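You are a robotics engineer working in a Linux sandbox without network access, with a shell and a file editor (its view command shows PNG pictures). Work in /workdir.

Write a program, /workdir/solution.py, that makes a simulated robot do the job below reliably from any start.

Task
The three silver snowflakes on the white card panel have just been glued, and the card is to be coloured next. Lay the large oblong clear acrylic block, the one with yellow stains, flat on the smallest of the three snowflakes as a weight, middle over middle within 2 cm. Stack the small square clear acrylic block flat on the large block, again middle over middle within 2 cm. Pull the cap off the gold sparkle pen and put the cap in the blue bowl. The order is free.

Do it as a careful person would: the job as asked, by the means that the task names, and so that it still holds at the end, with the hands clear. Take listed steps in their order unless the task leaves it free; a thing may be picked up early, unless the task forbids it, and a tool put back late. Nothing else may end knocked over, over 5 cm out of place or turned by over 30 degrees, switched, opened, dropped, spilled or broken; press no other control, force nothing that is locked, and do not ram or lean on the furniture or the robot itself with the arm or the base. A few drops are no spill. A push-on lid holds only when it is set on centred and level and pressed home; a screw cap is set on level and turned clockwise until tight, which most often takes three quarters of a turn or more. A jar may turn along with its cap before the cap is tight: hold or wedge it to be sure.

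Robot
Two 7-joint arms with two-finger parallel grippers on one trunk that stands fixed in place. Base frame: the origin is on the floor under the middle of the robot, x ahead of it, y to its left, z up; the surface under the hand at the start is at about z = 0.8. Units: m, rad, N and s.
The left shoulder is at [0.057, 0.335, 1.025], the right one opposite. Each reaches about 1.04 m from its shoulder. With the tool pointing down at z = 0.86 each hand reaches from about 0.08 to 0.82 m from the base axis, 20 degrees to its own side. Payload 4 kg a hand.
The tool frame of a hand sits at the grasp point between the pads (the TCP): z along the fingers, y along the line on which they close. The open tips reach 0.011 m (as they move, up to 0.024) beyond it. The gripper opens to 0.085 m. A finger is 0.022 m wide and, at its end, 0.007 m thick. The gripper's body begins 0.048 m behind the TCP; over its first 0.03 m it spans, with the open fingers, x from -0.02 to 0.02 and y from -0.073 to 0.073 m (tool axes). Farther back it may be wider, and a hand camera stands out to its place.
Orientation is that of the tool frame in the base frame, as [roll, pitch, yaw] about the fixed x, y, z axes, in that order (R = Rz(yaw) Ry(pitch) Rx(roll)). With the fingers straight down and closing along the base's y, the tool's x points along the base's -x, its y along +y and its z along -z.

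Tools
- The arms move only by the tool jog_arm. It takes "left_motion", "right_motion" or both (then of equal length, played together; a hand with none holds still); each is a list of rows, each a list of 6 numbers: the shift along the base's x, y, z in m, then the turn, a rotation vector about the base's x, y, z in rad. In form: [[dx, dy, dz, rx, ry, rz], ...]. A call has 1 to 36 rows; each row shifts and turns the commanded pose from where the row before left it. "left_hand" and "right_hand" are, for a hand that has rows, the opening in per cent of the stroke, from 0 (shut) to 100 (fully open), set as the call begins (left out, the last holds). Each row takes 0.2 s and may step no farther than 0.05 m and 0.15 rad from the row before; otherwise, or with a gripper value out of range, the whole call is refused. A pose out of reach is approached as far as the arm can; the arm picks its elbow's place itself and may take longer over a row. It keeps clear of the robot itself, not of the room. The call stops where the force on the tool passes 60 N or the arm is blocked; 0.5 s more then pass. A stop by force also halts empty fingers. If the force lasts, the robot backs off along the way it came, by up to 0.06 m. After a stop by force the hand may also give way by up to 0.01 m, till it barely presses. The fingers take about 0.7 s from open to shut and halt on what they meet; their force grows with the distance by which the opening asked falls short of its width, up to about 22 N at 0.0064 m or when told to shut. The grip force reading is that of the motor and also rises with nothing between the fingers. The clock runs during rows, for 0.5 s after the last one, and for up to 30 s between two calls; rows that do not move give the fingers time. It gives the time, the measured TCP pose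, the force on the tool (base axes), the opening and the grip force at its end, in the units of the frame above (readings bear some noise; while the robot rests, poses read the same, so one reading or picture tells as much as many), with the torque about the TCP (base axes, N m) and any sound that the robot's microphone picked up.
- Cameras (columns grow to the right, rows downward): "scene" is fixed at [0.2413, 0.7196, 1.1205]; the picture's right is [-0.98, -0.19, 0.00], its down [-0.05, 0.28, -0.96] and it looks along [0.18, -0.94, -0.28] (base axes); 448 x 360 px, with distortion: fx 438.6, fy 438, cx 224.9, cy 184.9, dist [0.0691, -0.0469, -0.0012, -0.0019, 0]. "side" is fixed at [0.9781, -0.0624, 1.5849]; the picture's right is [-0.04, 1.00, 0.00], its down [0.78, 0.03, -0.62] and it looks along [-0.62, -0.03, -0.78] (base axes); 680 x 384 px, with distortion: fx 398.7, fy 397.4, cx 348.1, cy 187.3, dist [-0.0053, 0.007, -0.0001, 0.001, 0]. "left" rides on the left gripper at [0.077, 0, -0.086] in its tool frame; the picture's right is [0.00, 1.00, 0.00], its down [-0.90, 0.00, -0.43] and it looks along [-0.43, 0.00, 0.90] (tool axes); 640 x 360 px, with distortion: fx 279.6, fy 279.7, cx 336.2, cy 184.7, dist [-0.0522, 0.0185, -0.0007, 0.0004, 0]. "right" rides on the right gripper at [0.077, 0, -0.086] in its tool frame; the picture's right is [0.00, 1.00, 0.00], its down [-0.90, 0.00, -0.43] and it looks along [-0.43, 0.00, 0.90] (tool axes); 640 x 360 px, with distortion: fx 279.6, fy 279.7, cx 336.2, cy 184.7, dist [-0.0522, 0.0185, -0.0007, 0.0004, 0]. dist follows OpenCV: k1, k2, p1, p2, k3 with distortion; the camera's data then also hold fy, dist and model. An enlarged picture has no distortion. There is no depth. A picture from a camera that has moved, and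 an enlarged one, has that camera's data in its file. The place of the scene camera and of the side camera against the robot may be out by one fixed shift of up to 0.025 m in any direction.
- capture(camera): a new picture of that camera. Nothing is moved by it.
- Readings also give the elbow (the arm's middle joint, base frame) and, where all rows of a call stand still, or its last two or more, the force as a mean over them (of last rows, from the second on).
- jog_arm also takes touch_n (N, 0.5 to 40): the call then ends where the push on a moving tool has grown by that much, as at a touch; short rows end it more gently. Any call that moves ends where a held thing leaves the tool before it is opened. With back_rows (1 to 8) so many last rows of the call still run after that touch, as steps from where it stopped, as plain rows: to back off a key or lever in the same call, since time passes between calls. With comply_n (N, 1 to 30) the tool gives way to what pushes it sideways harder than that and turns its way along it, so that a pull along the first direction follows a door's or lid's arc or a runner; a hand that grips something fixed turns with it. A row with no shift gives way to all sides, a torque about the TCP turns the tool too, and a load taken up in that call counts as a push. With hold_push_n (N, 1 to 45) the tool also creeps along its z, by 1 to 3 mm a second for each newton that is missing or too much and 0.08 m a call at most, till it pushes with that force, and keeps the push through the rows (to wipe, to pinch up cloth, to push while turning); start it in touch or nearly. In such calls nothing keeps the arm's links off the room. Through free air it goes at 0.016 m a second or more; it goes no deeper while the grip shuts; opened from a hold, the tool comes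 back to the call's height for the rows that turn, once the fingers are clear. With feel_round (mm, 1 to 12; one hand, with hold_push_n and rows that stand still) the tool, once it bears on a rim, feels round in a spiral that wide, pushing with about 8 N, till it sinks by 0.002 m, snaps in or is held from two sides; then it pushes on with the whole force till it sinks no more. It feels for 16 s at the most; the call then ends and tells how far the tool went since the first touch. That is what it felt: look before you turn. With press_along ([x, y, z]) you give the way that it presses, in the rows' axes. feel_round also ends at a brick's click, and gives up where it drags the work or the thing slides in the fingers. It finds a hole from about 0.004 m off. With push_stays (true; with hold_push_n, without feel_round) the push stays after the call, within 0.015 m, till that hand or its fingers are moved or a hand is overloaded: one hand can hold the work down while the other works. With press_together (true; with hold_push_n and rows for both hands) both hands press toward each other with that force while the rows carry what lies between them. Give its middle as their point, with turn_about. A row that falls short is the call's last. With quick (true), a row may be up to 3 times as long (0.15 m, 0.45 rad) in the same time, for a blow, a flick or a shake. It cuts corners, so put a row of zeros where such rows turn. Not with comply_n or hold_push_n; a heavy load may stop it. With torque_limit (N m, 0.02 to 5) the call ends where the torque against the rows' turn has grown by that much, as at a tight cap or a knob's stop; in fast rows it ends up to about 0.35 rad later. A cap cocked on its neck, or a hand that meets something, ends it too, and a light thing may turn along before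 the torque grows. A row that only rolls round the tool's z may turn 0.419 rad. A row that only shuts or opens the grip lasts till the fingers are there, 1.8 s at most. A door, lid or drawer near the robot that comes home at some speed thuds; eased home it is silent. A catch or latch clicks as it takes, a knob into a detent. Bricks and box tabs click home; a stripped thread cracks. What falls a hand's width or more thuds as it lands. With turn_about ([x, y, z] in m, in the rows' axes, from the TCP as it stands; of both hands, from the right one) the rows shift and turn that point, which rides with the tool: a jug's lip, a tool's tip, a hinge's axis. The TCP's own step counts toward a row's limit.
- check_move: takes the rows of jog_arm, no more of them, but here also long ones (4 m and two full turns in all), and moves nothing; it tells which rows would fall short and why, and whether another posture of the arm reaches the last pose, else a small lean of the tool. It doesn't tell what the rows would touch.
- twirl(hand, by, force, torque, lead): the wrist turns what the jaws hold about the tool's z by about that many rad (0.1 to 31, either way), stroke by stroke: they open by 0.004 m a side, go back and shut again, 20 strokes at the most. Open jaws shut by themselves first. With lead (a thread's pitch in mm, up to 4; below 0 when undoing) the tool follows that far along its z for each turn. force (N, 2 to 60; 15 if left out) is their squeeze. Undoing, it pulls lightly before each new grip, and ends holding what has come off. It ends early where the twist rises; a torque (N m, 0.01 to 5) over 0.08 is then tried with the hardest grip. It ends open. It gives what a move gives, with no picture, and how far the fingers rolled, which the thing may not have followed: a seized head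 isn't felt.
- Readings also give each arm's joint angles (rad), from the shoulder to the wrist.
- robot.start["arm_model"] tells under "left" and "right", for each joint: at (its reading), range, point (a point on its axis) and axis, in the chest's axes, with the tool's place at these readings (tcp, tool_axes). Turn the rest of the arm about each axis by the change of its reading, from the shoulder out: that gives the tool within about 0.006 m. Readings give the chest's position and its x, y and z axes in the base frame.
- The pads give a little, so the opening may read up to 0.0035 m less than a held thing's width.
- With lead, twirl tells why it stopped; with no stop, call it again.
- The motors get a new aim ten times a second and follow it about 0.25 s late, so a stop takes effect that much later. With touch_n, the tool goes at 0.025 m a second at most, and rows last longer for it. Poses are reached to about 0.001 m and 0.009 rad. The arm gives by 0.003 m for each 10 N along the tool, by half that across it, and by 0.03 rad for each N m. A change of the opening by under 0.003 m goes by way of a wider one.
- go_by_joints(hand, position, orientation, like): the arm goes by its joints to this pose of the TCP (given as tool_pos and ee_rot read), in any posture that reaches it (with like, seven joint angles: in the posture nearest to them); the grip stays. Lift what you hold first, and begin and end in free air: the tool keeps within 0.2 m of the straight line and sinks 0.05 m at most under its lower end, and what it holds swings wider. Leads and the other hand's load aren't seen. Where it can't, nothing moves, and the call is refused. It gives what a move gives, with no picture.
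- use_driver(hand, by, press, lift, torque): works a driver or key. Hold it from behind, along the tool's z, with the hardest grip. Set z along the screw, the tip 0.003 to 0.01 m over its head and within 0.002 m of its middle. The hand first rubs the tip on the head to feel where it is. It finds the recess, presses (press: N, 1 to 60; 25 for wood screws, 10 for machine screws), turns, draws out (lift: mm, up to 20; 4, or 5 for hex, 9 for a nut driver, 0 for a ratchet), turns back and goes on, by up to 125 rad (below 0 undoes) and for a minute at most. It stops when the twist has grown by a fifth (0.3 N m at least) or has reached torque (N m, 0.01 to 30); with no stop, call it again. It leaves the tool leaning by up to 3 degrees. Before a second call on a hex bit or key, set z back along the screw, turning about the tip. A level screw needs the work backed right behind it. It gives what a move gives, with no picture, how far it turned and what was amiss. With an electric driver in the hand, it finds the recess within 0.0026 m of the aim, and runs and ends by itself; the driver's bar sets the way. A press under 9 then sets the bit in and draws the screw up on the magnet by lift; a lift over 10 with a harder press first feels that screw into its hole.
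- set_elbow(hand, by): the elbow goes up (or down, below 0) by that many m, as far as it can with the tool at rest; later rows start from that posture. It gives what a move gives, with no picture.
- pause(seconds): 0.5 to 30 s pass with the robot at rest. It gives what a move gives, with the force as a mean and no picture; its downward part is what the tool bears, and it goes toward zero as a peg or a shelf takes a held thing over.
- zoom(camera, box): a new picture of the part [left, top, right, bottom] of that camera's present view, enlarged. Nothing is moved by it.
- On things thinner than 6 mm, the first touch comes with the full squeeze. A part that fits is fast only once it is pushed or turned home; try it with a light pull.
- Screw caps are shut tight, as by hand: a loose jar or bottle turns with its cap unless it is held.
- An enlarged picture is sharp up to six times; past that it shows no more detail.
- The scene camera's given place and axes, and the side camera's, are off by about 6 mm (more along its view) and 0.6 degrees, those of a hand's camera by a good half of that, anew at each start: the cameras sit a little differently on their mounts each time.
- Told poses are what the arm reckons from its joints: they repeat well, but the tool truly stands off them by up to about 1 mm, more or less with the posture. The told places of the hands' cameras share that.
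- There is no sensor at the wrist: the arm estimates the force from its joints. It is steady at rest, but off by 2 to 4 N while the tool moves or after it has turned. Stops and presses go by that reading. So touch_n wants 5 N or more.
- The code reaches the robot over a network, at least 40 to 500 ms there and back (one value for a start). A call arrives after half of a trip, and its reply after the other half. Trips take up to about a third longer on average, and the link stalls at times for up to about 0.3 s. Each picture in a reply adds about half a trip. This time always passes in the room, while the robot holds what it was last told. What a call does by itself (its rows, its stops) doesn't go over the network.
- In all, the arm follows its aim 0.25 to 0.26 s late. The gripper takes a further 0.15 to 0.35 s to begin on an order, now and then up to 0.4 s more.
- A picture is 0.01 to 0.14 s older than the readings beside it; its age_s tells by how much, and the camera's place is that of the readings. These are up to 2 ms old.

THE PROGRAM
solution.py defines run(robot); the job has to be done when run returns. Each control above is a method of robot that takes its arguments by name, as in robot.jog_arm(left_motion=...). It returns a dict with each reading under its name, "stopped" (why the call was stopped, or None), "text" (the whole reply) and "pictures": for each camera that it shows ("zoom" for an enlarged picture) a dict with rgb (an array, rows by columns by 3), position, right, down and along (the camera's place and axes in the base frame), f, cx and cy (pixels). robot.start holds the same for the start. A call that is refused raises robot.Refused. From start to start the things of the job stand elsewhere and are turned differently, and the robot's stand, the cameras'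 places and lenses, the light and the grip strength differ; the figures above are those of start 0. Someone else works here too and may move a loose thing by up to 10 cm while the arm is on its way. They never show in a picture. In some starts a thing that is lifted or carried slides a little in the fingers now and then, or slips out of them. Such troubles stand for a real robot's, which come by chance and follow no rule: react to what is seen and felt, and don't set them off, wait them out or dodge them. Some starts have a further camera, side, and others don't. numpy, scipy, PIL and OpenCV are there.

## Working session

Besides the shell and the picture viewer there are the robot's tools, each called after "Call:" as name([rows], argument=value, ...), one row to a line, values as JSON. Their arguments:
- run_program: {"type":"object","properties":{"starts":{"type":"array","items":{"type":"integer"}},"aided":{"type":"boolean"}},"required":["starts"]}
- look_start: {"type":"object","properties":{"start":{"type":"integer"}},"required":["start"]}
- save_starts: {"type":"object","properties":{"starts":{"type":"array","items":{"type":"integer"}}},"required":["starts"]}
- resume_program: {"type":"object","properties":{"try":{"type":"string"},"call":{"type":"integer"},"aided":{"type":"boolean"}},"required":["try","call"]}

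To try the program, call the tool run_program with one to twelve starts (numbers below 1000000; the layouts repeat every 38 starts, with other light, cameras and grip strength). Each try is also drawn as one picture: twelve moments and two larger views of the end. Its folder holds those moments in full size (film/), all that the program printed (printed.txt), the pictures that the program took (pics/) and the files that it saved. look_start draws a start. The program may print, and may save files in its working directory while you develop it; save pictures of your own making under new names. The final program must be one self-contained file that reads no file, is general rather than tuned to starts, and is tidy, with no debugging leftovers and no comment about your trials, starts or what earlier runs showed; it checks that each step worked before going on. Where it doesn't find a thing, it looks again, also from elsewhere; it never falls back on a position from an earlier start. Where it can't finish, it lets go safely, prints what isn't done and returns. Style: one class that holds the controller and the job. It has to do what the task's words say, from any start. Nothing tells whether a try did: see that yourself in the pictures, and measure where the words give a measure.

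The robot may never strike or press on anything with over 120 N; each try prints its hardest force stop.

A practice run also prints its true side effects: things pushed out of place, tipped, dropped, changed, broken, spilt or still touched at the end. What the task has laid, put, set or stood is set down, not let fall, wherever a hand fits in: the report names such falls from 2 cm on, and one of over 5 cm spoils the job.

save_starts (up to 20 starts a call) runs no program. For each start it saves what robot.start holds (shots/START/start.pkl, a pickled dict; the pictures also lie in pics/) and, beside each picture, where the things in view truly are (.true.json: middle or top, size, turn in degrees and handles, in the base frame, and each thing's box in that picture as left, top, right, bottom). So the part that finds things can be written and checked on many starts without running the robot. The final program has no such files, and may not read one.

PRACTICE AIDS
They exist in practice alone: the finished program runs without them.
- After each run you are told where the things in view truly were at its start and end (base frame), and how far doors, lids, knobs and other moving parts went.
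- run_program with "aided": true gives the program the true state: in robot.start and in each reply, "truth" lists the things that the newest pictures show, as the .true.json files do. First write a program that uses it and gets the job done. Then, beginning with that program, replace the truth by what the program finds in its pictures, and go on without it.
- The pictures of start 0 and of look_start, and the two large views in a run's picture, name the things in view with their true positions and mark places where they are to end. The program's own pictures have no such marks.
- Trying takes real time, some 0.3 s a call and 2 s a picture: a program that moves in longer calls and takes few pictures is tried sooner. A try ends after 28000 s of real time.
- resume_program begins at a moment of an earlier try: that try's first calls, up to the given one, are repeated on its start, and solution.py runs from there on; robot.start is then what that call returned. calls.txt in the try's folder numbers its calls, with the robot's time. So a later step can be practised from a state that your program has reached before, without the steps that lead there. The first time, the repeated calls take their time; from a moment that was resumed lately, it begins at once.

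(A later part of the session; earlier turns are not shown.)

View /workdir/pics/m.png

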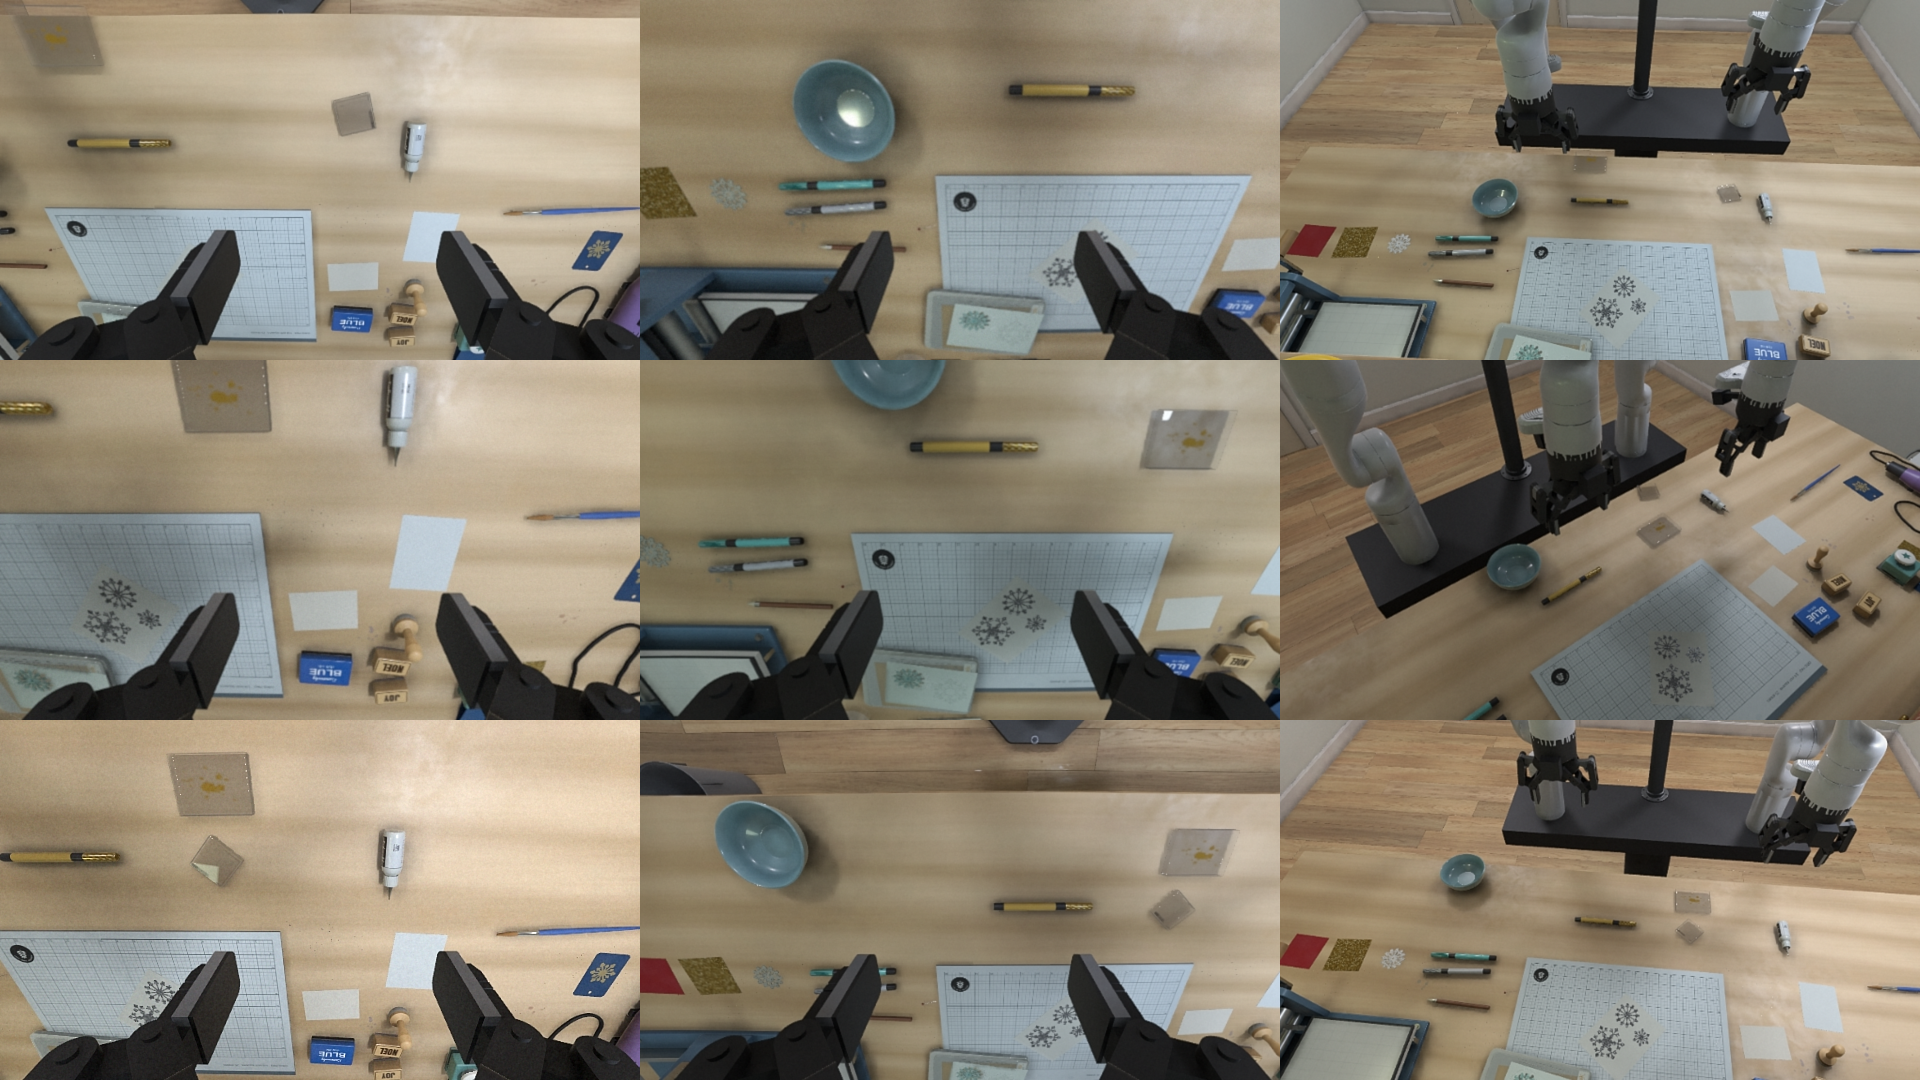

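```bash
cd /workdir; python3 - <<'E'
from PIL import Image
import numpy as np
for nm,ids in [('m1',range(3,15)),('m2',range(15,27))]:
    W=Image.new('RGB',(1920,1620))
    k=0
    for i in ids:
        for c in ['right','left']:
            W.paste(Image.open(f'/workdir/shots/{i}/pics/000_{c}.png').resize((480,270)),((k%4)*480,(k//4)*270));k+=1
    W.save(f'/workdir/pics/{nm}.png')
E
```

```text
(no output)
```

View /workdir/pics/m1.png

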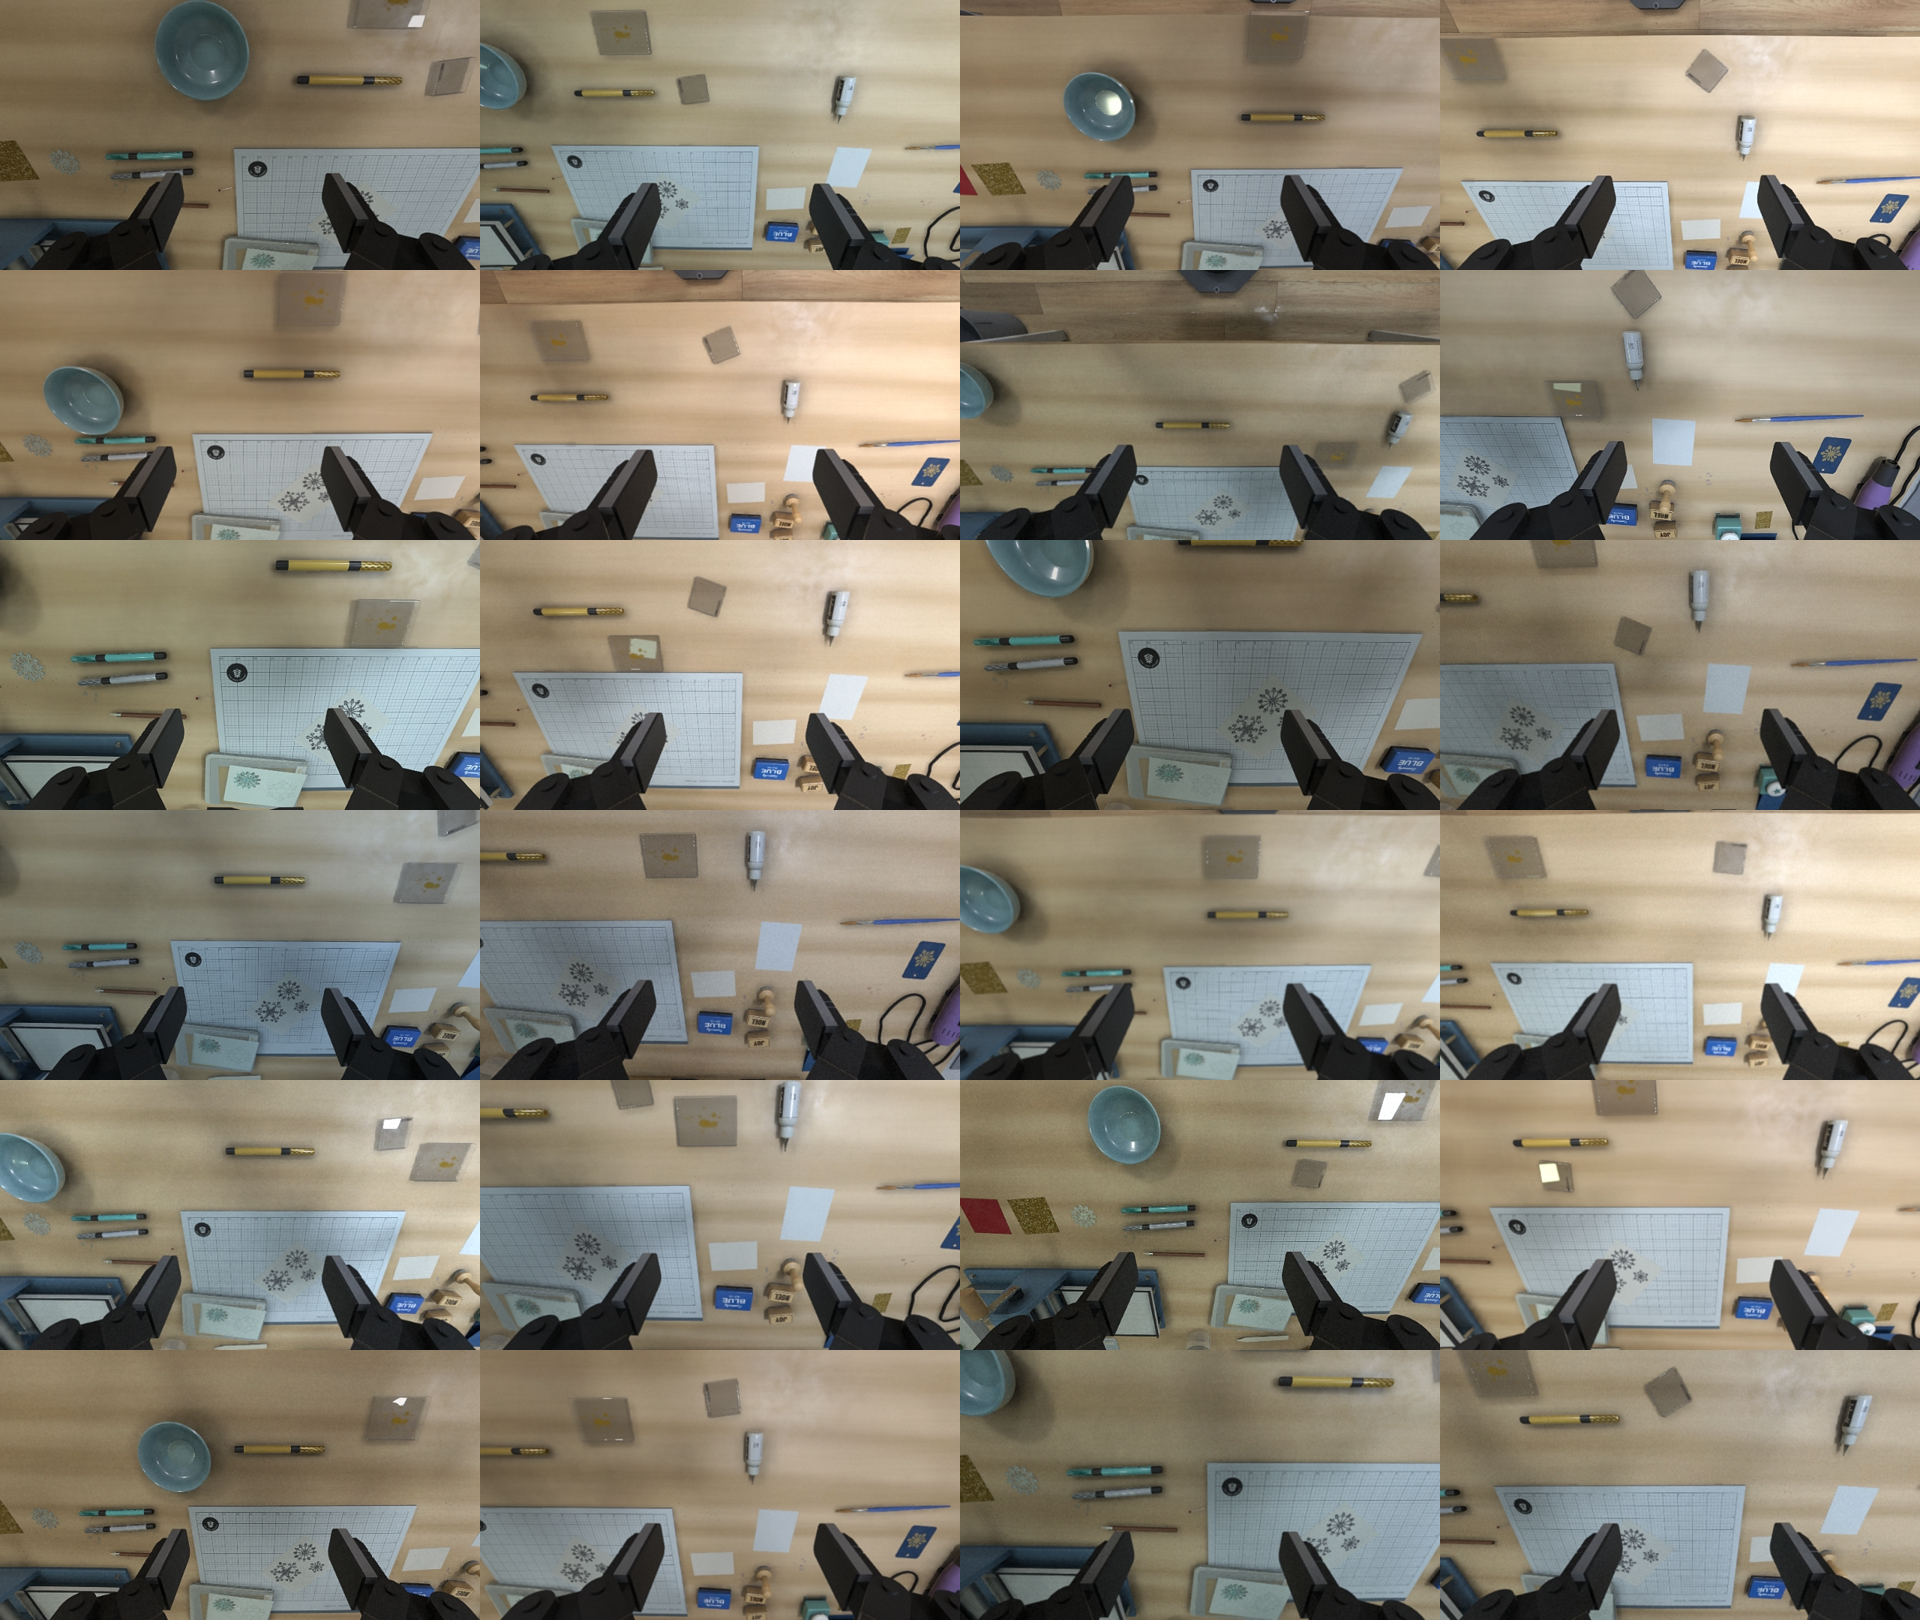

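```bash
cd /workdir; cat > kin.py <<'E'
import numpy as np, pickle
from scipy.spatial.transform import Rotation as Rot
from scipy.optimize import least_squares
S=pickle.load(open('/workdir/shots/0/start.pkl','rb'))
def fk(h,q,full=False):
    m=S['arm_model'][h]; R=np.eye(3); t=np.zeros(3); pts=[]
    for a,p,d in zip(m['axis'],m['point'],np.array(q)-m['at']):
        a=np.array(a);p=np.array(p)
        pts.append(R@p+t+[0,0,1.0247])
        Ri=Rot.from_rotvec(a/np.linalg.norm(a)*d).as_matrix()
        t=R@(p-Ri@p)+t; R=R@Ri
    P=R@np.array(m['tcp'])+t+[0,0,1.0247]; O=R@np.array(m['tool_axes']).T
    return (P,O,pts) if full else (P,O)
def ik(h,P,O,q0,w=0.01):
    m=S['arm_model'][h]; lo,hi=np.array(m['range']).T
    def f(q):
        p,o=fk(h,q); return np.r_[p-P,0.3*Rot.from_matrix(o@O.T).as_rotvec(),w*(q-q0)]
    r=least_squares(f,np.clip(q0,lo+.01,hi-.01),bounds=(lo,hi)); return r.x,np.linalg.norm(r.fun[:6])
def frame(az,tilt=0):
    # az: direction of camera (tool x); tilt>0: hand leans back toward the camera side
    R0=np.array([[1,0,0],[0,-1,0],[0,0,-1.]])
    return Rot.from_euler('z',az).as_matrix()@Rot.from_euler('y',tilt).as_matrix()@R0
if __name__=='__main__':
    np.set_printoptions(precision=2,suppress=True)
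    for h,P in [('left',[.456,-.06,.825]),('left',[.77,-.067,.825]),('left',[.3,.2,.825]),('right',[.456,-.168,.825]),('right',[.77,0.03,.825]),('right',[.33,-.15,.825]),('right',[.4,-.58,.825])]:
        q0=np.array(S['arm_model'][h]['at'])
        print(h,P)
        for az in [90,120,150,180,210,240,270,300]:
            q,e=ik(h,np.array(P),frame(np.radians(az)),q0,0.003)
            print('  ',az,q,round(e,4),fk(h,q,True)[2][3])
E
python3 kin.py
```

```text
left [0.456, -0.06, 0.825]
   90 [ 0.24  1.54 -1.83  1.4   1.59  1.83  3.05] 0.0071 [0.47 0.24 1.05]
   120 [ 0.26  1.11 -1.14  1.37  1.01  1.29  2.74] 0.0 [0.42 0.24 1.22]
   150 [ 0.28  1.07 -1.07  1.37  0.95  1.24  2.24] 0.0 [0.42 0.24 1.23]
   180 [ 0.31  1.03 -0.98  1.38  0.88  1.2   1.76] 0.0001 [0.4  0.23 1.25]
   210 [ 0.34  0.99 -0.88  1.38  0.79  1.14  1.29] 0.0001 [0.39 0.22 1.26]
   240 [ 0.39  0.94 -0.77  1.38  0.69  1.09  0.83] 0.0001 [0.38 0.21 1.28]
   270 [ 0.44  0.9  -0.64  1.38  0.57  1.05  0.38] 0.0001 [0.36 0.2  1.29]
   300 [ 0.51  0.86 -0.5   1.39  0.45  1.01 -0.05] 0.0001 [0.34 0.18 1.3 ]
left [0.77, -0.067, 0.825]
   90 [ 0.18  1.32 -1.23  1.16  1.59  1.18  3.05] 0.1805 [0.46 0.27 1.14]
   120 [ 0.27  1.44 -1.54  0.7   1.62  1.47  3.05] 0.1067 [0.46 0.23 1.08]
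   150 [ 0.49  1.46 -1.83  0.1   1.83  1.56  3.05] 0.0609 [0.43 0.14 1.08]
   180 [ 0.5   1.44 -1.18  0.03  1.17  1.54  2.6 ] 0.0598 [0.43 0.14 1.08]
   210 [ 0.5   1.44 -1.16  0.03  1.16  1.54  2.08] 0.0599 [0.43 0.14 1.08]
   240 [ 0.5   1.44 -1.15  0.03  1.15  1.54  1.56] 0.0599 [0.43 0.14 1.08]
   270 [ 0.5   1.44 -1.13  0.03  1.13  1.54  1.04] 0.0598 [0.43 0.14 1.08]
   300 [ 0.5   1.44 -1.12  0.03  1.12  1.54  0.51] 0.0598 [0.43 0.14 1.08]
left [0.3, 0.2, 0.825]
   90 [-0.41  0.99 -1.51  2.34  1.17  1.14  2.88] 0.0001 [0.38 0.48 1.26]
   120 [-0.4   0.89 -1.42  2.34  1.12  1.02  2.43] 0.0001 [0.35 0.47 1.29]
   150 [-0.37  0.77 -1.29  2.34  1.05  0.88  2.01] 0.0001 [0.33 0.44 1.33]
   180 [-0.3   0.64 -1.11  2.34  0.93  0.72  1.63] 0.0001 [0.29 0.41 1.37]
   210 [-0.19  0.52 -0.91  2.35  0.77  0.6   1.3 ] 0.0002 [0.26 0.38 1.39]
   240 [-0.06  0.45 -0.71  2.35  0.61  0.52  0.95] 0.0002 [0.24 0.35 1.41]
   270 [ 0.07  0.41 -0.54  2.35  0.46  0.48  0.59] 0.0003 [0.22 0.33 1.41]
   300 [ 0.19  0.38 -0.38  2.36  0.31  0.45  0.22] 0.0003 [0.21 0.31 1.42]
right [0.456, -0.168, 0.825]
   90 [ 0.1   0.62 -0.41  1.87  0.36  0.72  0.85] 0.0001 [ 0.3  -0.31  1.37]
   120 [-0.    0.66 -0.58  1.87  0.5   0.77  1.25] 0.0001 [ 0.32 -0.34  1.36]
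   150 [-0.1   0.71 -0.74  1.86  0.64  0.82  1.64] 0.0001 [ 0.33 -0.36  1.35]
   180 [-0.18  0.78 -0.89  1.86  0.78  0.9   2.05] 0.0001 [ 0.35 -0.39  1.33]
   210 [-0.25  0.85 -1.03  1.86  0.89  0.98  2.48] 0.0 [ 0.36 -0.41  1.31]
   240 [-0.29  0.92 -1.14  1.85  0.98  1.06  2.93] 0.0 [ 0.38 -0.43  1.28]
   270 [-0.23  1.67 -2.03  1.89  1.54  2.04  3.05] 0.0115 [ 0.46 -0.44  0.99]
   300 [-0.13  1.61 -1.99  2.15  1.49  2.04  3.05] 0.1017 [ 0.48 -0.4   1.01]
right [0.77, 0.03, 0.825]
   90 [ 0.46  1.43 -0.8   0.03  0.8   1.57  1.08] 0.0479 [ 0.44 -0.15  1.09]
   120 [ 0.46  1.43 -0.81  0.03  0.81  1.57  1.61] 0.0479 [ 0.44 -0.15  1.09]
   150 [ 0.46  1.43 -0.83  0.03  0.83  1.57  2.13] 0.0479 [ 0.44 -0.15  1.09]
   180 [ 0.46  1.43 -0.84  0.03  0.84  1.57  2.65] 0.0479 [ 0.44 -0.15  1.09]
   210 [ 0.42  1.46 -1.72  0.17  1.72  1.59  3.05] 0.0505 [ 0.45 -0.17  1.08]
   240 [ 0.21  1.44 -1.55  0.77  1.61  1.49  3.05] 0.102 [ 0.47 -0.26  1.09]
   270 [ 0.12  1.3  -1.22  1.22  1.59  1.17  3.05] 0.1782 [ 0.46 -0.29  1.14]
   300 [ 0.49  1.41  1.19  0.03  1.96 -1.61  1.63] 0.0476 [ 0.43 -0.14  1.09]
right [0.33, -0.15, 0.825]
   90 [ 0.3   0.45 -0.37  2.2   0.31  0.53  0.67] 0.0002 [ 0.24 -0.28  1.4 ]
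   120 [ 0.18  0.48 -0.53  2.2   0.46  0.57  1.04] 0.0002 [ 0.25 -0.3   1.4 ]
   150 [ 0.06  0.53 -0.71  2.19  0.61  0.62  1.41] 0.0002 [ 0.27 -0.32  1.39]
   180 [-0.06  0.6  -0.89  2.19  0.76  0.69  1.77] 0.0001 [ 0.29 -0.35  1.37]
   210 [-0.15  0.7  -1.06  2.19  0.9   0.8   2.15] 0.0001 [ 0.32 -0.38  1.35]
   240 [-0.21  0.8  -1.21  2.19  1.01  0.92  2.56] 0.0001 [ 0.35 -0.4   1.32]
   270 [-0.25  0.9  -1.32  2.19  1.09  1.03  3.  ] 0.0 [ 0.37 -0.42  1.29]
   300 [-0.08  1.67 -2.08  2.22  1.34  2.04  3.05] 0.0101 [ 0.48 -0.38  0.99]
right [0.4, -0.58, 0.825]
   90 [-0.96  0.62 -0.47  1.89  0.41  0.73  1.83] 0.0001 [ 0.19 -0.53  1.37]
   120 [-1.07  0.67 -0.65  1.88  0.57  0.78  2.21] 0.0001 [ 0.18 -0.56  1.36]
   150 [-1.18  0.74 -0.83  1.88  0.72  0.85  2.59] 0.0001 [ 0.16 -0.59  1.34]
   180 [-1.26  0.82 -0.99  1.88  0.86  0.95  2.99] 0.0001 [ 0.15 -0.62  1.31]
   210 [-1.27  1.67 -2.03  1.89  1.53  2.04  3.05] 0.0039 [ 0.17 -0.73  0.99]
   240 [-1.17  1.62 -1.99  2.15  1.49  2.04  3.05] 0.0942 [ 0.21 -0.72  1.01]
   270 [-1.01  1.55 -1.94  2.45  1.44  2.04  3.05] 0.1701 [ 0.27 -0.69  1.04]
   300 [-0.72  1.46 -1.87  2.53  1.29  2.04  3.05] 0.2345 [ 0.36 -0.62  1.08]
```

```bash
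cd /workdir; cat > solution.py <<'E'
import numpy as np, pickle, os, time
from scipy.spatial.transform import Rotation as Rot
def frame(az,lean):
    return (Rot.from_euler('z',az)*Rot.from_euler('y',-lean)).as_matrix()@np.diag([1.,-1,-1])
class J:
    def __init__(s,r): s.r=r; s.last=r.start; s.truth={}; s.note(r.start); s.n=0
    def note(s,rep):
        s.last=rep
        tr=rep.get('truth')
        if tr is not None:
            for t in (tr if isinstance(tr,list) else []): s.truth[t['name']]=t
    def pose(s,h):
        p=np.array(s.last[h+'_tool_pos']); R=Rot.from_euler('xyz',s.last[h+'_ee_rot']).as_matrix()
        az=np.arctan2(R[0,1],-R[1,1]); mid={'left':-np.pi/4,'right':np.pi/4}[h]
        az=(az-mid+np.pi)%(2*np.pi)-np.pi+mid
        lean=np.arctan2(R[2,0],-R[2,2])
        return p,R,az,lean
    def go(s,goals,**kw):
        n=1
        for h,(p,az,lean) in goals.items():
            p0,R0,az0,l0=s.pose(h)
            n=max(n,int(np.ceil(np.linalg.norm(p-p0)/0.04)),int(np.ceil(np.hypot(az-az0,lean-l0)/0.13)))
        for h,(p,az,lean) in goals.items():
            p0,R0,az0,l0=s.pose(h); rows=[]; R=R0
            for i in range(1,n+1):
                R1=frame(az0+(az-az0)*i/n,l0+(lean-l0)*i/n)
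                rows.append([*((np.array(p)-p0)/n),*Rot.from_matrix(R1@R.T).as_rotvec()]); R=R1
            kw[h+'_motion']=[[float(x) for x in r] for r in rows]
        t=time.time()
        rep=s.r.jog_arm(**kw); s.note(rep)
        print('GO',goals,time.time()-t,list(rep['pictures'])); print(rep['text'])
        return rep
def run(robot):
    print(os.getcwd(), os.path.exists('/workdir/kin.py'))
    print(type(robot.start.get('truth')), str(robot.start.get('truth'))[:600])
    j=J(robot); L=np.radians(28)
    rep=j.go({'left':(np.array([.45,.25,1.08]),-np.pi/2,0.),'right':(np.array([.45,-.3,1.08]),np.pi/2,0.)})
    rep=j.go({'left':(np.array([.45,.25,1.08]),0.,L),'right':(np.array([.45,-.3,1.08]),0,L)})
    for c in ['left','right']:
        t=time.time(); rep=robot.capture(camera=c); j.note(rep); print(time.time()-t,list(rep),rep['text'])
    T=j.truth
    c=np.array(T['small acrylic block']['centre'])
    j.go({'left':(c+[0,0,.1],-np.pi/2,L)})
    rep=robot.zoom(camera='left',box=[160,90,480,270]); print(rep['text'],{k:(v if k!='rgb' else v.shape) for k,v in rep['pictures']['zoom'].items()})
    j.go({'left':(np.array([.45,.3,1.0]),-np.pi/2,L)})
    c=np.array(T['large acrylic block']['centre'])
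    j.go({'right':(c+[0,0,.1],np.pi/2,L)})
    rep=robot.zoom(camera='right',box=[160,90,480,270])
    c=np.array(T['small silver snowflake']['centre'])
    j.go({'right':(c+[0,0,.1],.4,L)})
    rep=robot.zoom(camera='right',box=[160,90,480,270])
    c=np.array(T['gold sparkle pen']['centre'])
    j.go({'right':(c+[0,-.052,.06],np.pi/2,L)})
    j.go({'left':(c+[0,.16,.06],-np.pi/2,L)})
    print(robot.check_move(left_motion=[[0,-.02,0,0,0,0]]*8)['text'])
    j.go({'left':(c+[0,.06,.06],-np.pi/2,L)})
    robot.capture(camera='side')
    robot.capture(camera='scene')
E
```

```text
(no output)
```

Call:
run_program(starts=[0], aided=true)

```text
start 0: the program crashed; ended at 7 s after 4 calls; force stops 0; side effects: none; picture: runs/003_start0/film.png
truly, at the start (base frame, m): large acrylic block middle [0.323, -0.145, 0.806], turned -90.0 degrees; small silver snowflake middle [0.719, -0.017, 0.804], turned -67.0 degrees; small acrylic block middle [0.417, 0.218, 0.805], turned -76.0 degrees; gold sparkle pen middle [0.456, -0.116, 0.806], turned -90.0 degrees; blue sorting bowl middle [0.477, -0.366, 0.821], turned -38.0 degrees; gold pen cap middle [0.456, -0.06, 0.806], turned -90.0 degrees; fine-tip glue bottle middle [0.456, 0.3, 0.812], turned -90.0 degrees; glue nozzle middle [0.495, 0.3, 0.812], turned -90.0 degrees; teal sparkle pen middle [0.577, -0.415, 0.806], turned 92.0 degrees; silver sparkle pen middle [0.614, -0.418, 0.806], turned 95.0 degrees; medium silver snowflake middle [0.677, -0.048, 0.804], turned -88.0 degrees; wax picker middle [0.685, -0.397, 0.804], turned -3.0 degrees; teal pen cap middle [0.579, -0.47, 0.806], turned 92.0 degrees; large silver snowflake middle [0.734, -0.084, 0.804], turned -33.0 degrees; white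 card panel middle [0.718, -0.055, 0.804], turned -129.0 degrees; grid paper pad middle [0.724, -0.061, 0.802], turned -90.0 degrees
truly, at the end (base frame, m): large acrylic block middle [0.323, -0.145, 0.806], turned -90.0 degrees; small silver snowflake middle [0.719, -0.017, 0.804], turned -67.0 degrees; small acrylic block middle [0.417, 0.218, 0.805], turned -76.0 degrees; gold sparkle pen middle [0.456, -0.116, 0.806], turned -90.0 degrees; blue sorting bowl middle [0.477, -0.366, 0.821], turned -38.0 degrees; fine-tip glue bottle middle [0.456, 0.3, 0.812], turned -90.0 degrees; glue nozzle middle [0.495, 0.3, 0.812], turned -90.0 degrees; teal sparkle pen middle [0.577, -0.415, 0.806], turned 92.0 degrees; silver sparkle pen middle [0.614, -0.418, 0.806], turned 95.0 degrees; white background card middle [0.62, 0.35, 0.8], turned -94.0 degrees; teal pen cap middle [0.579, -0.47, 0.806], turned 92.0 degrees; gold pen cap middle [0.456, -0.06, 0.806], turned -90.0 degrees; silver pen cap middle [0.619, -0.474, 0.806], turned 95.0 degrees; wax picker middle [0.685, -0.397, 0.804], turned -3.0 degrees; cream note card middle [0.705, 0.225, 0.8], turned -87.0 degrees; ink blending tool middle [0.725, 0.335, 0.832], turned -90.0 degrees
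ce: 0.1
left_joint angles: [-0.466, 0.326, -0.927, 1.496, 0.265, 1.45, 1.103]
left_elbow: [0.1716, 0.3952, 1.4249]
right_tool_pos: [0.4507, -0.3007, 1.0805]
right_ee_rot: [3.14, -0.004, 1.571]
right_contact_force: [-0.5, 1.7, -0.9]
right_moment: [-0.58, -0.12, -0.42]
right_opening: 0.0852
right_gripper_force: 0.1
right_joint angles: [-0.501, 0.269, -0.752, 1.511, 0.182, 1.431, 1.312]
right_elbow: [0.151, -0.3881, 1.432]
left joints allow a turn about the tool's z of: [2.618, -4.363]
right joints allow a turn about the tool's z of: [4.538, -2.618]
chest position: [-0.0, -0.0001, 1.0247]
chest axes: [[1.0, 0.0, 0.0], [0.0, 1.0, 0.0], [0.0, 0.0, 1.0]]
GO {'left': (array([0.45, 0.25, 1.08]), 0.0, np.float64(0.4886921905584123)), 'right': (array([ 0.45, -0.3 ,  1.08]), 0, np.float64(0.4886921905584123))} 3.3603975772857666 []
time_s: 6.5
left_tool_pos: [0.451, 0.2507, 1.0795]
left_ee_rot: [3.136, -0.49, -0.002]
left_contact_force: [-2.1, 0.3, 1.7]
left_moment: [0.19, -0.19, -0.01]
left_opening: 0.0852
left_gripper_force: 0.0
left_joint angles: [-0.777, -0.154, -0.909, 1.946, -0.073, 0.803, -0.117]
left_elbow: [0.0051, 0.2872, 1.44]
right_tool_pos: [0.4492, -0.2989, 1.0804]
right_ee_rot: [-3.14, -0.487, 0.0]
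right_contact_force: [-0.9, 0.4, 0.7]
right_moment: [-0.43, -0.39, -0.77]
right_opening: 0.0852
right_gripper_force: 0.1
right_joint angles: [-0.738, -0.162, -0.71, 1.969, -0.152, 0.813, 0.084]
right_elbow: [0.0018, -0.287, 1.439]
left joints allow a turn about the tool's z of: [3.316, -4.014]
right joints allow a turn about the tool's z of: [4.363, -3.142]
chest position: [-0.0, -0.0001, 1.0247]
chest axes: [[1.0, 0.0, 0.0], [0.0, 1.0, 0.0], [0.0, 0.0, 1.0]]
1.5611546039581299 ['stopped', 'text', 'taken', 'truth', 'pictures'] taken
0.9558377265930176 ['stopped', 'text', 'taken', 'truth', 'pictures'] taken
Traceback (most recent call last):
  File "solution.py", line 43, in run
    j.go({'left':(c+[0,0,.1],-np.pi/2,L)})
    ~~~~^^^^^^^^^^^^^^^^^^^^^^^^^^^^^^^^^^
  File "solution.py", line 21, in go
    p0,R0,az0,l0=s.pose(h)
                 ~~~~~~^^^
  File "solution.py", line 13, in pose
    p=np.array(s.last[h+'_tool_pos']); R=Rot.from_euler('xyz',s.last[h+'_ee_rot']).as_matrix()
               ~~~~~~^^^^^^^^^^^^^^^
KeyError: 'left_tool_pos'
```

```bash
cd /workdir; head -c 1200 runs/003_start0/printed.txt; ls runs/003_start0 runs/003_start0/pics; sed -i "s/        s.last=rep$/        if 'left_tool_pos' in rep: s.last=rep/; s/print(rep\['text'\])$/print({k:rep[k] for k in rep if any(x in k for x in ['tool_pos','contact','joint ','stopped'])})/" solution.py
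```

```text
/workdir/runs/003_start0 True
<class 'list'> [{'name': 'large acrylic block', 'centre': [0.323, -0.145, 0.806], 'size': [0.084, 0.064, 0.012], 'yaw': -90.0, 'tilt': 0, 'foot_top_z': [0.8, 0.812]}, {'name': 'small silver snowflake', 'centre': [0.719, -0.017, 0.804], 'size': [0.035, 0.031, 0.0], 'yaw': -67.0, 'tilt': 0, 'foot_top_z': [0.804, 0.804]}, {'name': 'small acrylic block', 'centre': [0.417, 0.218, 0.805], 'size': [0.048, 0.048, 0.01], 'yaw': -76.0, 'tilt': 0, 'foot_top_z': [0.8, 0.81]}, {'name': 'gold sparkle pen', 'centre': [0.456, -0.116, 0.806], 'size': [0.011, 0.011, 0.139], 'yaw': -90.0, 'tilt': 90, 'foot_top_z': [0.8, 0.811]
GO {'left': (array([0.45, 0.25, 1.08]), -1.5707963267948966, 0.0), 'right': (array([ 0.45, -0.3 ,  1.08]), 1.5707963267948966, 0.0)} 3.4448130130767822 []
time_s: 3.2
left_tool_pos: [0.4493, 0.2504, 1.0795]
left_ee_rot: [-3.138, 0.003, -1.569]
left_contact_force: [-1.3, 1.0, 2.3]
left_moment: [0.01, -0.17, 0.11]
left_opening: 0.0852
left_gripper_force: 0.1
left_joint angles: [-0.466, 0.326, -0.927, 1.496, 0.265, 1.45, 1.103]
left_elbow: [0.1716, 0.3952, 1.4249]
right_tool_pos: [0.4507, -0.3007, 1.0805]
right_ee_rot: [3.14, -0.004, 1.571]
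right_contruns/003_start0:
calls.txt
film
film.png
pics
printed.txt
solution.py

runs/003_start0/pics:
000_left.json
000_left.png
000_right.json
000_right.png
000_scene.json
000_scene.png
000_side.json
000_side.png
004_left.json
004_left.png
005_right.json
005_right.png
```

Call:
run_program(starts=[0], aided=true)

```text
start 0: the program ran to its end; ended at 24 s after 17 calls; force stops 0; side effects: none; picture: runs/004_start0/film.png
truly, at the start (base frame, m): large acrylic block middle [0.323, -0.145, 0.806], turned -90.0 degrees; small silver snowflake middle [0.719, -0.017, 0.804], turned -67.0 degrees; small acrylic block middle [0.417, 0.218, 0.805], turned -76.0 degrees; gold sparkle pen middle [0.456, -0.116, 0.806], turned -90.0 degrees; blue sorting bowl middle [0.477, -0.366, 0.821], turned -38.0 degrees; gold pen cap middle [0.456, -0.06, 0.806], turned -90.0 degrees; fine-tip glue bottle middle [0.456, 0.3, 0.812], turned -90.0 degrees; glue nozzle middle [0.495, 0.3, 0.812], turned -90.0 degrees; teal sparkle pen middle [0.577, -0.415, 0.806], turned 92.0 degrees; silver sparkle pen middle [0.614, -0.418, 0.806], turned 95.0 degrees; medium silver snowflake middle [0.677, -0.048, 0.804], turned -88.0 degrees; wax picker middle [0.685, -0.397, 0.804], turned -3.0 degrees; teal pen cap middle [0.579, -0.47, 0.806], turned 92.0 degrees; large silver snowflake middle [0.734, -0.084, 0.804], turned -33.0 degrees; white card panel middle [0.718, -0.055, 0.804], turned -129.0 degrees; grid paper pad middle [0.724, -0.061, 0.802], turned -90.0 degrees
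truly, at the end (base frame, m): large acrylic block middle [0.323, -0.145, 0.806], turned -90.0 degrees; small silver snowflake middle [0.719, -0.017, 0.804], turned -67.0 degrees; small acrylic block middle [0.417, 0.218, 0.805], turned -76.0 degrees; gold sparkle pen middle [0.456, -0.116, 0.806], turned -90.0 degrees; blue sorting bowl middle [0.477, -0.366, 0.821], turned -38.0 degrees; gold pen cap middle [0.456, -0.06, 0.806], turned -90.0 degrees; medium silver snowflake middle [0.677, -0.048, 0.804], turned -88.0 degrees; teal sparkle pen middle [0.577, -0.415, 0.806], turned 92.0 degrees; white card panel middle [0.718, -0.055, 0.804], turned -129.0 degrees; grid paper pad middle [0.724, -0.061, 0.802], turned -90.0 degrees; large silver snowflake middle [0.734, -0.084, 0.804], turned -33.0 degrees; silver sparkle pen middle [0.614, -0.418, 0.806], turned 95.0 degrees; wax picker middle [0.685, -0.397, 0.804], turned -3.0 degrees; teal pen cap middle [0.579, -0.47, 0.806], turned 92.0 degrees; silver pen cap middle [0.619, -0.474, 0.806], turned 95.0 degrees; fine-tip glue bottle middle [0.456, 0.3, 0.812], turned -90.0 degrees
 -0.607, 1.74, -0.288, 1.178, 1.852], 'right_tool_pos': [0.4508, -0.2998, 1.0798], 'right_contact_force': [-2.6, 0.7, 0.5], 'right_joint angles': [-0.738, -0.159, -0.702, 1.97, -0.166, 0.806, 0.106]}
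GO {'right': (array([ 0.323, -0.145,  0.906]), 1.5707963267948966, np.float64(0.4886921905584123))} 3.3031561374664307 []
{'stopped': None, 'left_tool_pos': [0.4497, 0.3007, 0.9994], 'left_contact_force': [-1.4, -0.5, 2.4], 'left_joint angles': [-0.735, 0.387, -0.607, 1.738, -0.288, 1.178, 1.85], 'right_tool_pos': [0.3232, -0.1449, 0.9051], 'right_contact_force': [-2.0, 0.8, 1.9], 'right_joint angles': [-0.291, 0.246, -0.517, 2.314, -0.653, 0.606, 1.909]}
GO {'right': (array([ 0.719, -0.017,  0.904]), 0.4, np.float64(0.4886921905584123))} 3.387178421020508 []
{'stopped': None, 'left_tool_pos': [0.4497, 0.3009, 0.9995], 'left_contact_force': [-1.5, -1.2, 2.4], 'left_joint angles': [-0.735, 0.387, -0.606, 1.738, -0.288, 1.178, 1.852], 'right_tool_pos': [0.7186, -0.0179, 0.9049], 'right_contact_force': [-1.5, 0.2, 0.9], 'right_joint angles': [0.63, 0.812, 0.356, 1.246, -0.396, 0.648, 0.213]}
GO {'right': (array([ 0.456, -0.168,  0.866]), 1.5707963267948966, np.float64(0.4886921905584123))} 2.5766420364379883 []
{'stopped': None, 'left_tool_pos': [0.4497, 0.3007, 0.9993], 'left_contact_force': [-1.2, -1.8, 2.8], 'left_joint angles': [-0.735, 0.387, -0.607, 1.738, -0.288, 1.18, 1.852], 'right_tool_pos': [0.4559, -0.1689, 0.8666], 'right_contact_force': [-0.9, 0.1, 0.3], 'right_joint angles': [-0.298, 0.569, -0.473, 1.974, -0.407, 0.634, 1.805]}
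GO {'left': (array([0.456, 0.044, 0.866]), -1.5707963267948966, np.float64(0.4886921905584123))} 2.569502353668213 []
{'stopped': None, 'left_tool_pos': [0.4565, 0.0436, 0.8661], 'left_contact_force': [-2.2, -1.6, 2.9], 'left_joint angles': [-0.045, 0.637, -0.564, 1.881, -0.255, 0.522, 1.386], 'right_tool_pos': [0.4565, -0.1683, 0.8665], 'right_contact_force': [-2.0, 1.7, 1.2], 'right_joint angles': [-0.293, 0.571, -0.469, 1.97, -0.405, 0.637, 1.798]}
every row is in reach
GO {'left': (array([ 0.456, -0.056,  0.866]), -1.5707963267948966, np.float64(0.4886921905584123))} 1.1946585178375244 []
{'stopped': None, 'left_tool_pos': [0.4559, -0.0557, 0.8652], 'left_contact_force': [-2.9, 0.6, 2.2], 'left_joint angles': [0.239, 0.681, -0.473, 1.747, -0.227, 0.499, 1.178], 'right_tool_pos': [0.4565, -0.1683, 0.8664], 'right_contact_force': [-0.4, 0.1, 0.3], 'right_joint angles': [-0.293, 0.571, -0.469, 1.969, -0.405, 0.637, 1.798]}
```

```bash
cd /workdir; ls runs/004_start0/pics runs/004_start0/film; cat runs/004_start0/calls.txt | cut -c1-200; grep -n -A3 taken runs/004_start0/printed.txt | cut -c1-400 | head; cat runs/004_start0/pics/*zoom*.json | head -c 1200
cat > mont.py <<'E'
import sys
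from PIL import Image
def mont(files,out,cols=3,w=640,h=360):
    rows=(len(files)+cols-1)//cols
    W=Image.new('RGB',(cols*w,rows*h))
    for k,f in enumerate(files):
        im=Image.open(f) if isinstance(f,str) else Image.fromarray(f)
        s=min(w/im.width,h/im.height); im=im.resize((int(im.width*s),int(im.height*s)),Image.LANCZOS)
        W.paste(im,((k%cols)*w,(k//cols)*h))
    W.save(out)
if __name__=='__main__':
    mont(sys.argv[2:],'/workdir/pics/m.png',int(sys.argv[1]))
E
python3 mont.py 3 $(ls runs/004_start0/pics/*.png | grep -v 000_)
```

```text
runs/004_start0/film:
00_0s.png
01_0s.png
02_6s.png
03_6s.png
04_14s.png
05_14s.png
06_20s.png
07_20s.png
08_24s.png
09_24s.png
10_24s.png
11_24s.png

runs/004_start0/pics:
000_left.json
000_left.png
000_right.json
000_right.png
000_scene.json
000_scene.png
000_side.json
000_side.png
004_left.json
004_left.png
005_right.json
005_right.png
007_zoom.json
007_zoom.png
011_zoom.json
011_zoom.png
013_zoom.json
013_zoom.png
019_side.json
019_side.png
020_scene.json
020_scene.png
1 3.2 s jog_arm
2 6.4 s jog_arm
3 6.4 s capture
4 6.5 s capture
5 9.8 s jog_arm
6 9.9 s zoom
7 11.3 s jog_arm
8 14.5 s jog_arm
9 14.6 s zoom
10 17.6 s jog_arm
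11 17.6 s zoom
12 20.2 s jog_arm
13 22.4 s jog_arm
14 22.5 s check_move
15 23.6 s jog_arm
16 23.7 s capture
17 23.9 s capture
7:1.6457562446594238 ['stopped', 'text', 'taken', 'truth', 'pictures'] taken
8:0.9572539329528809 ['stopped', 'text', 'taken', 'truth', 'pictures'] taken
9-GO {'left': (array([0.417, 0.218, 0.905]), -1.5707963267948966, np.float64(0.4886921905584123))} 3.616839647293091 []
10-{'stopped': None, 'left_tool_pos': [0.4167, 0.2176, 0.9057], 'left_contact_force': [-1.8, -1.5, 2.2], 'left_joint angles': [-0.576, 0.454, -0.641, 2.046, -0.335, 0.74, 1.812], 'right_tool_pos': [0.4507, -0.2998, 1.0799], 'right_contact_force': [-2.5, 0.0, 1.1], 'right_joint angles': [-0.738, -0.159, -0.703, 1.97, -0.166, 0.806, 0.106]}
11-1.95 times; it has an f, cx and cy of its own {'position': array([0.4167, 0.1902, 1.0181]), 'right': array([-1.    ,  0.0045, -0.0065]), 'down': array([ 0.0048,  0.9991, -0.0422]), 'along': array([ 0.0062, -0.0422, -0.9991]), 'f': 544.3, 'cx': 353.2, 'cy': 188.2, 'age_s': 0.02, 'rgb': (358, 640, 3)}
{"position": [0.4167, 0.1902, 1.0181], "right": [-1.0, 0.0045, -0.0065], "down": [0.0048, 0.9991, -0.0422], "along": [0.0062, -0.0422, -0.9991], "f": 544.3, "cx": 353.2, "cy": 188.2, "age_s": 0.02}{"position": [0.3212, -0.117, 1.0174], "right": [1.0, 0.0022, 0.0048], "down": [0.0025, -0.9992, -0.042], "along": [0.0048, 0.042, -0.9991], "f": 544.3, "cx": 353.2, "cy": 188.2, "age_s": 0.03}{"position": [0.7424, -0.007, 1.0174], "right": [0.3872, -0.922, -0.0028], "down": [-0.921, -0.3867, -0.0486], "along": [0.0437, 0.0213, -0.9989], "f": 544.3, "cx": 353.2, "cy": 188.2, "age_s": 0.036}
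```

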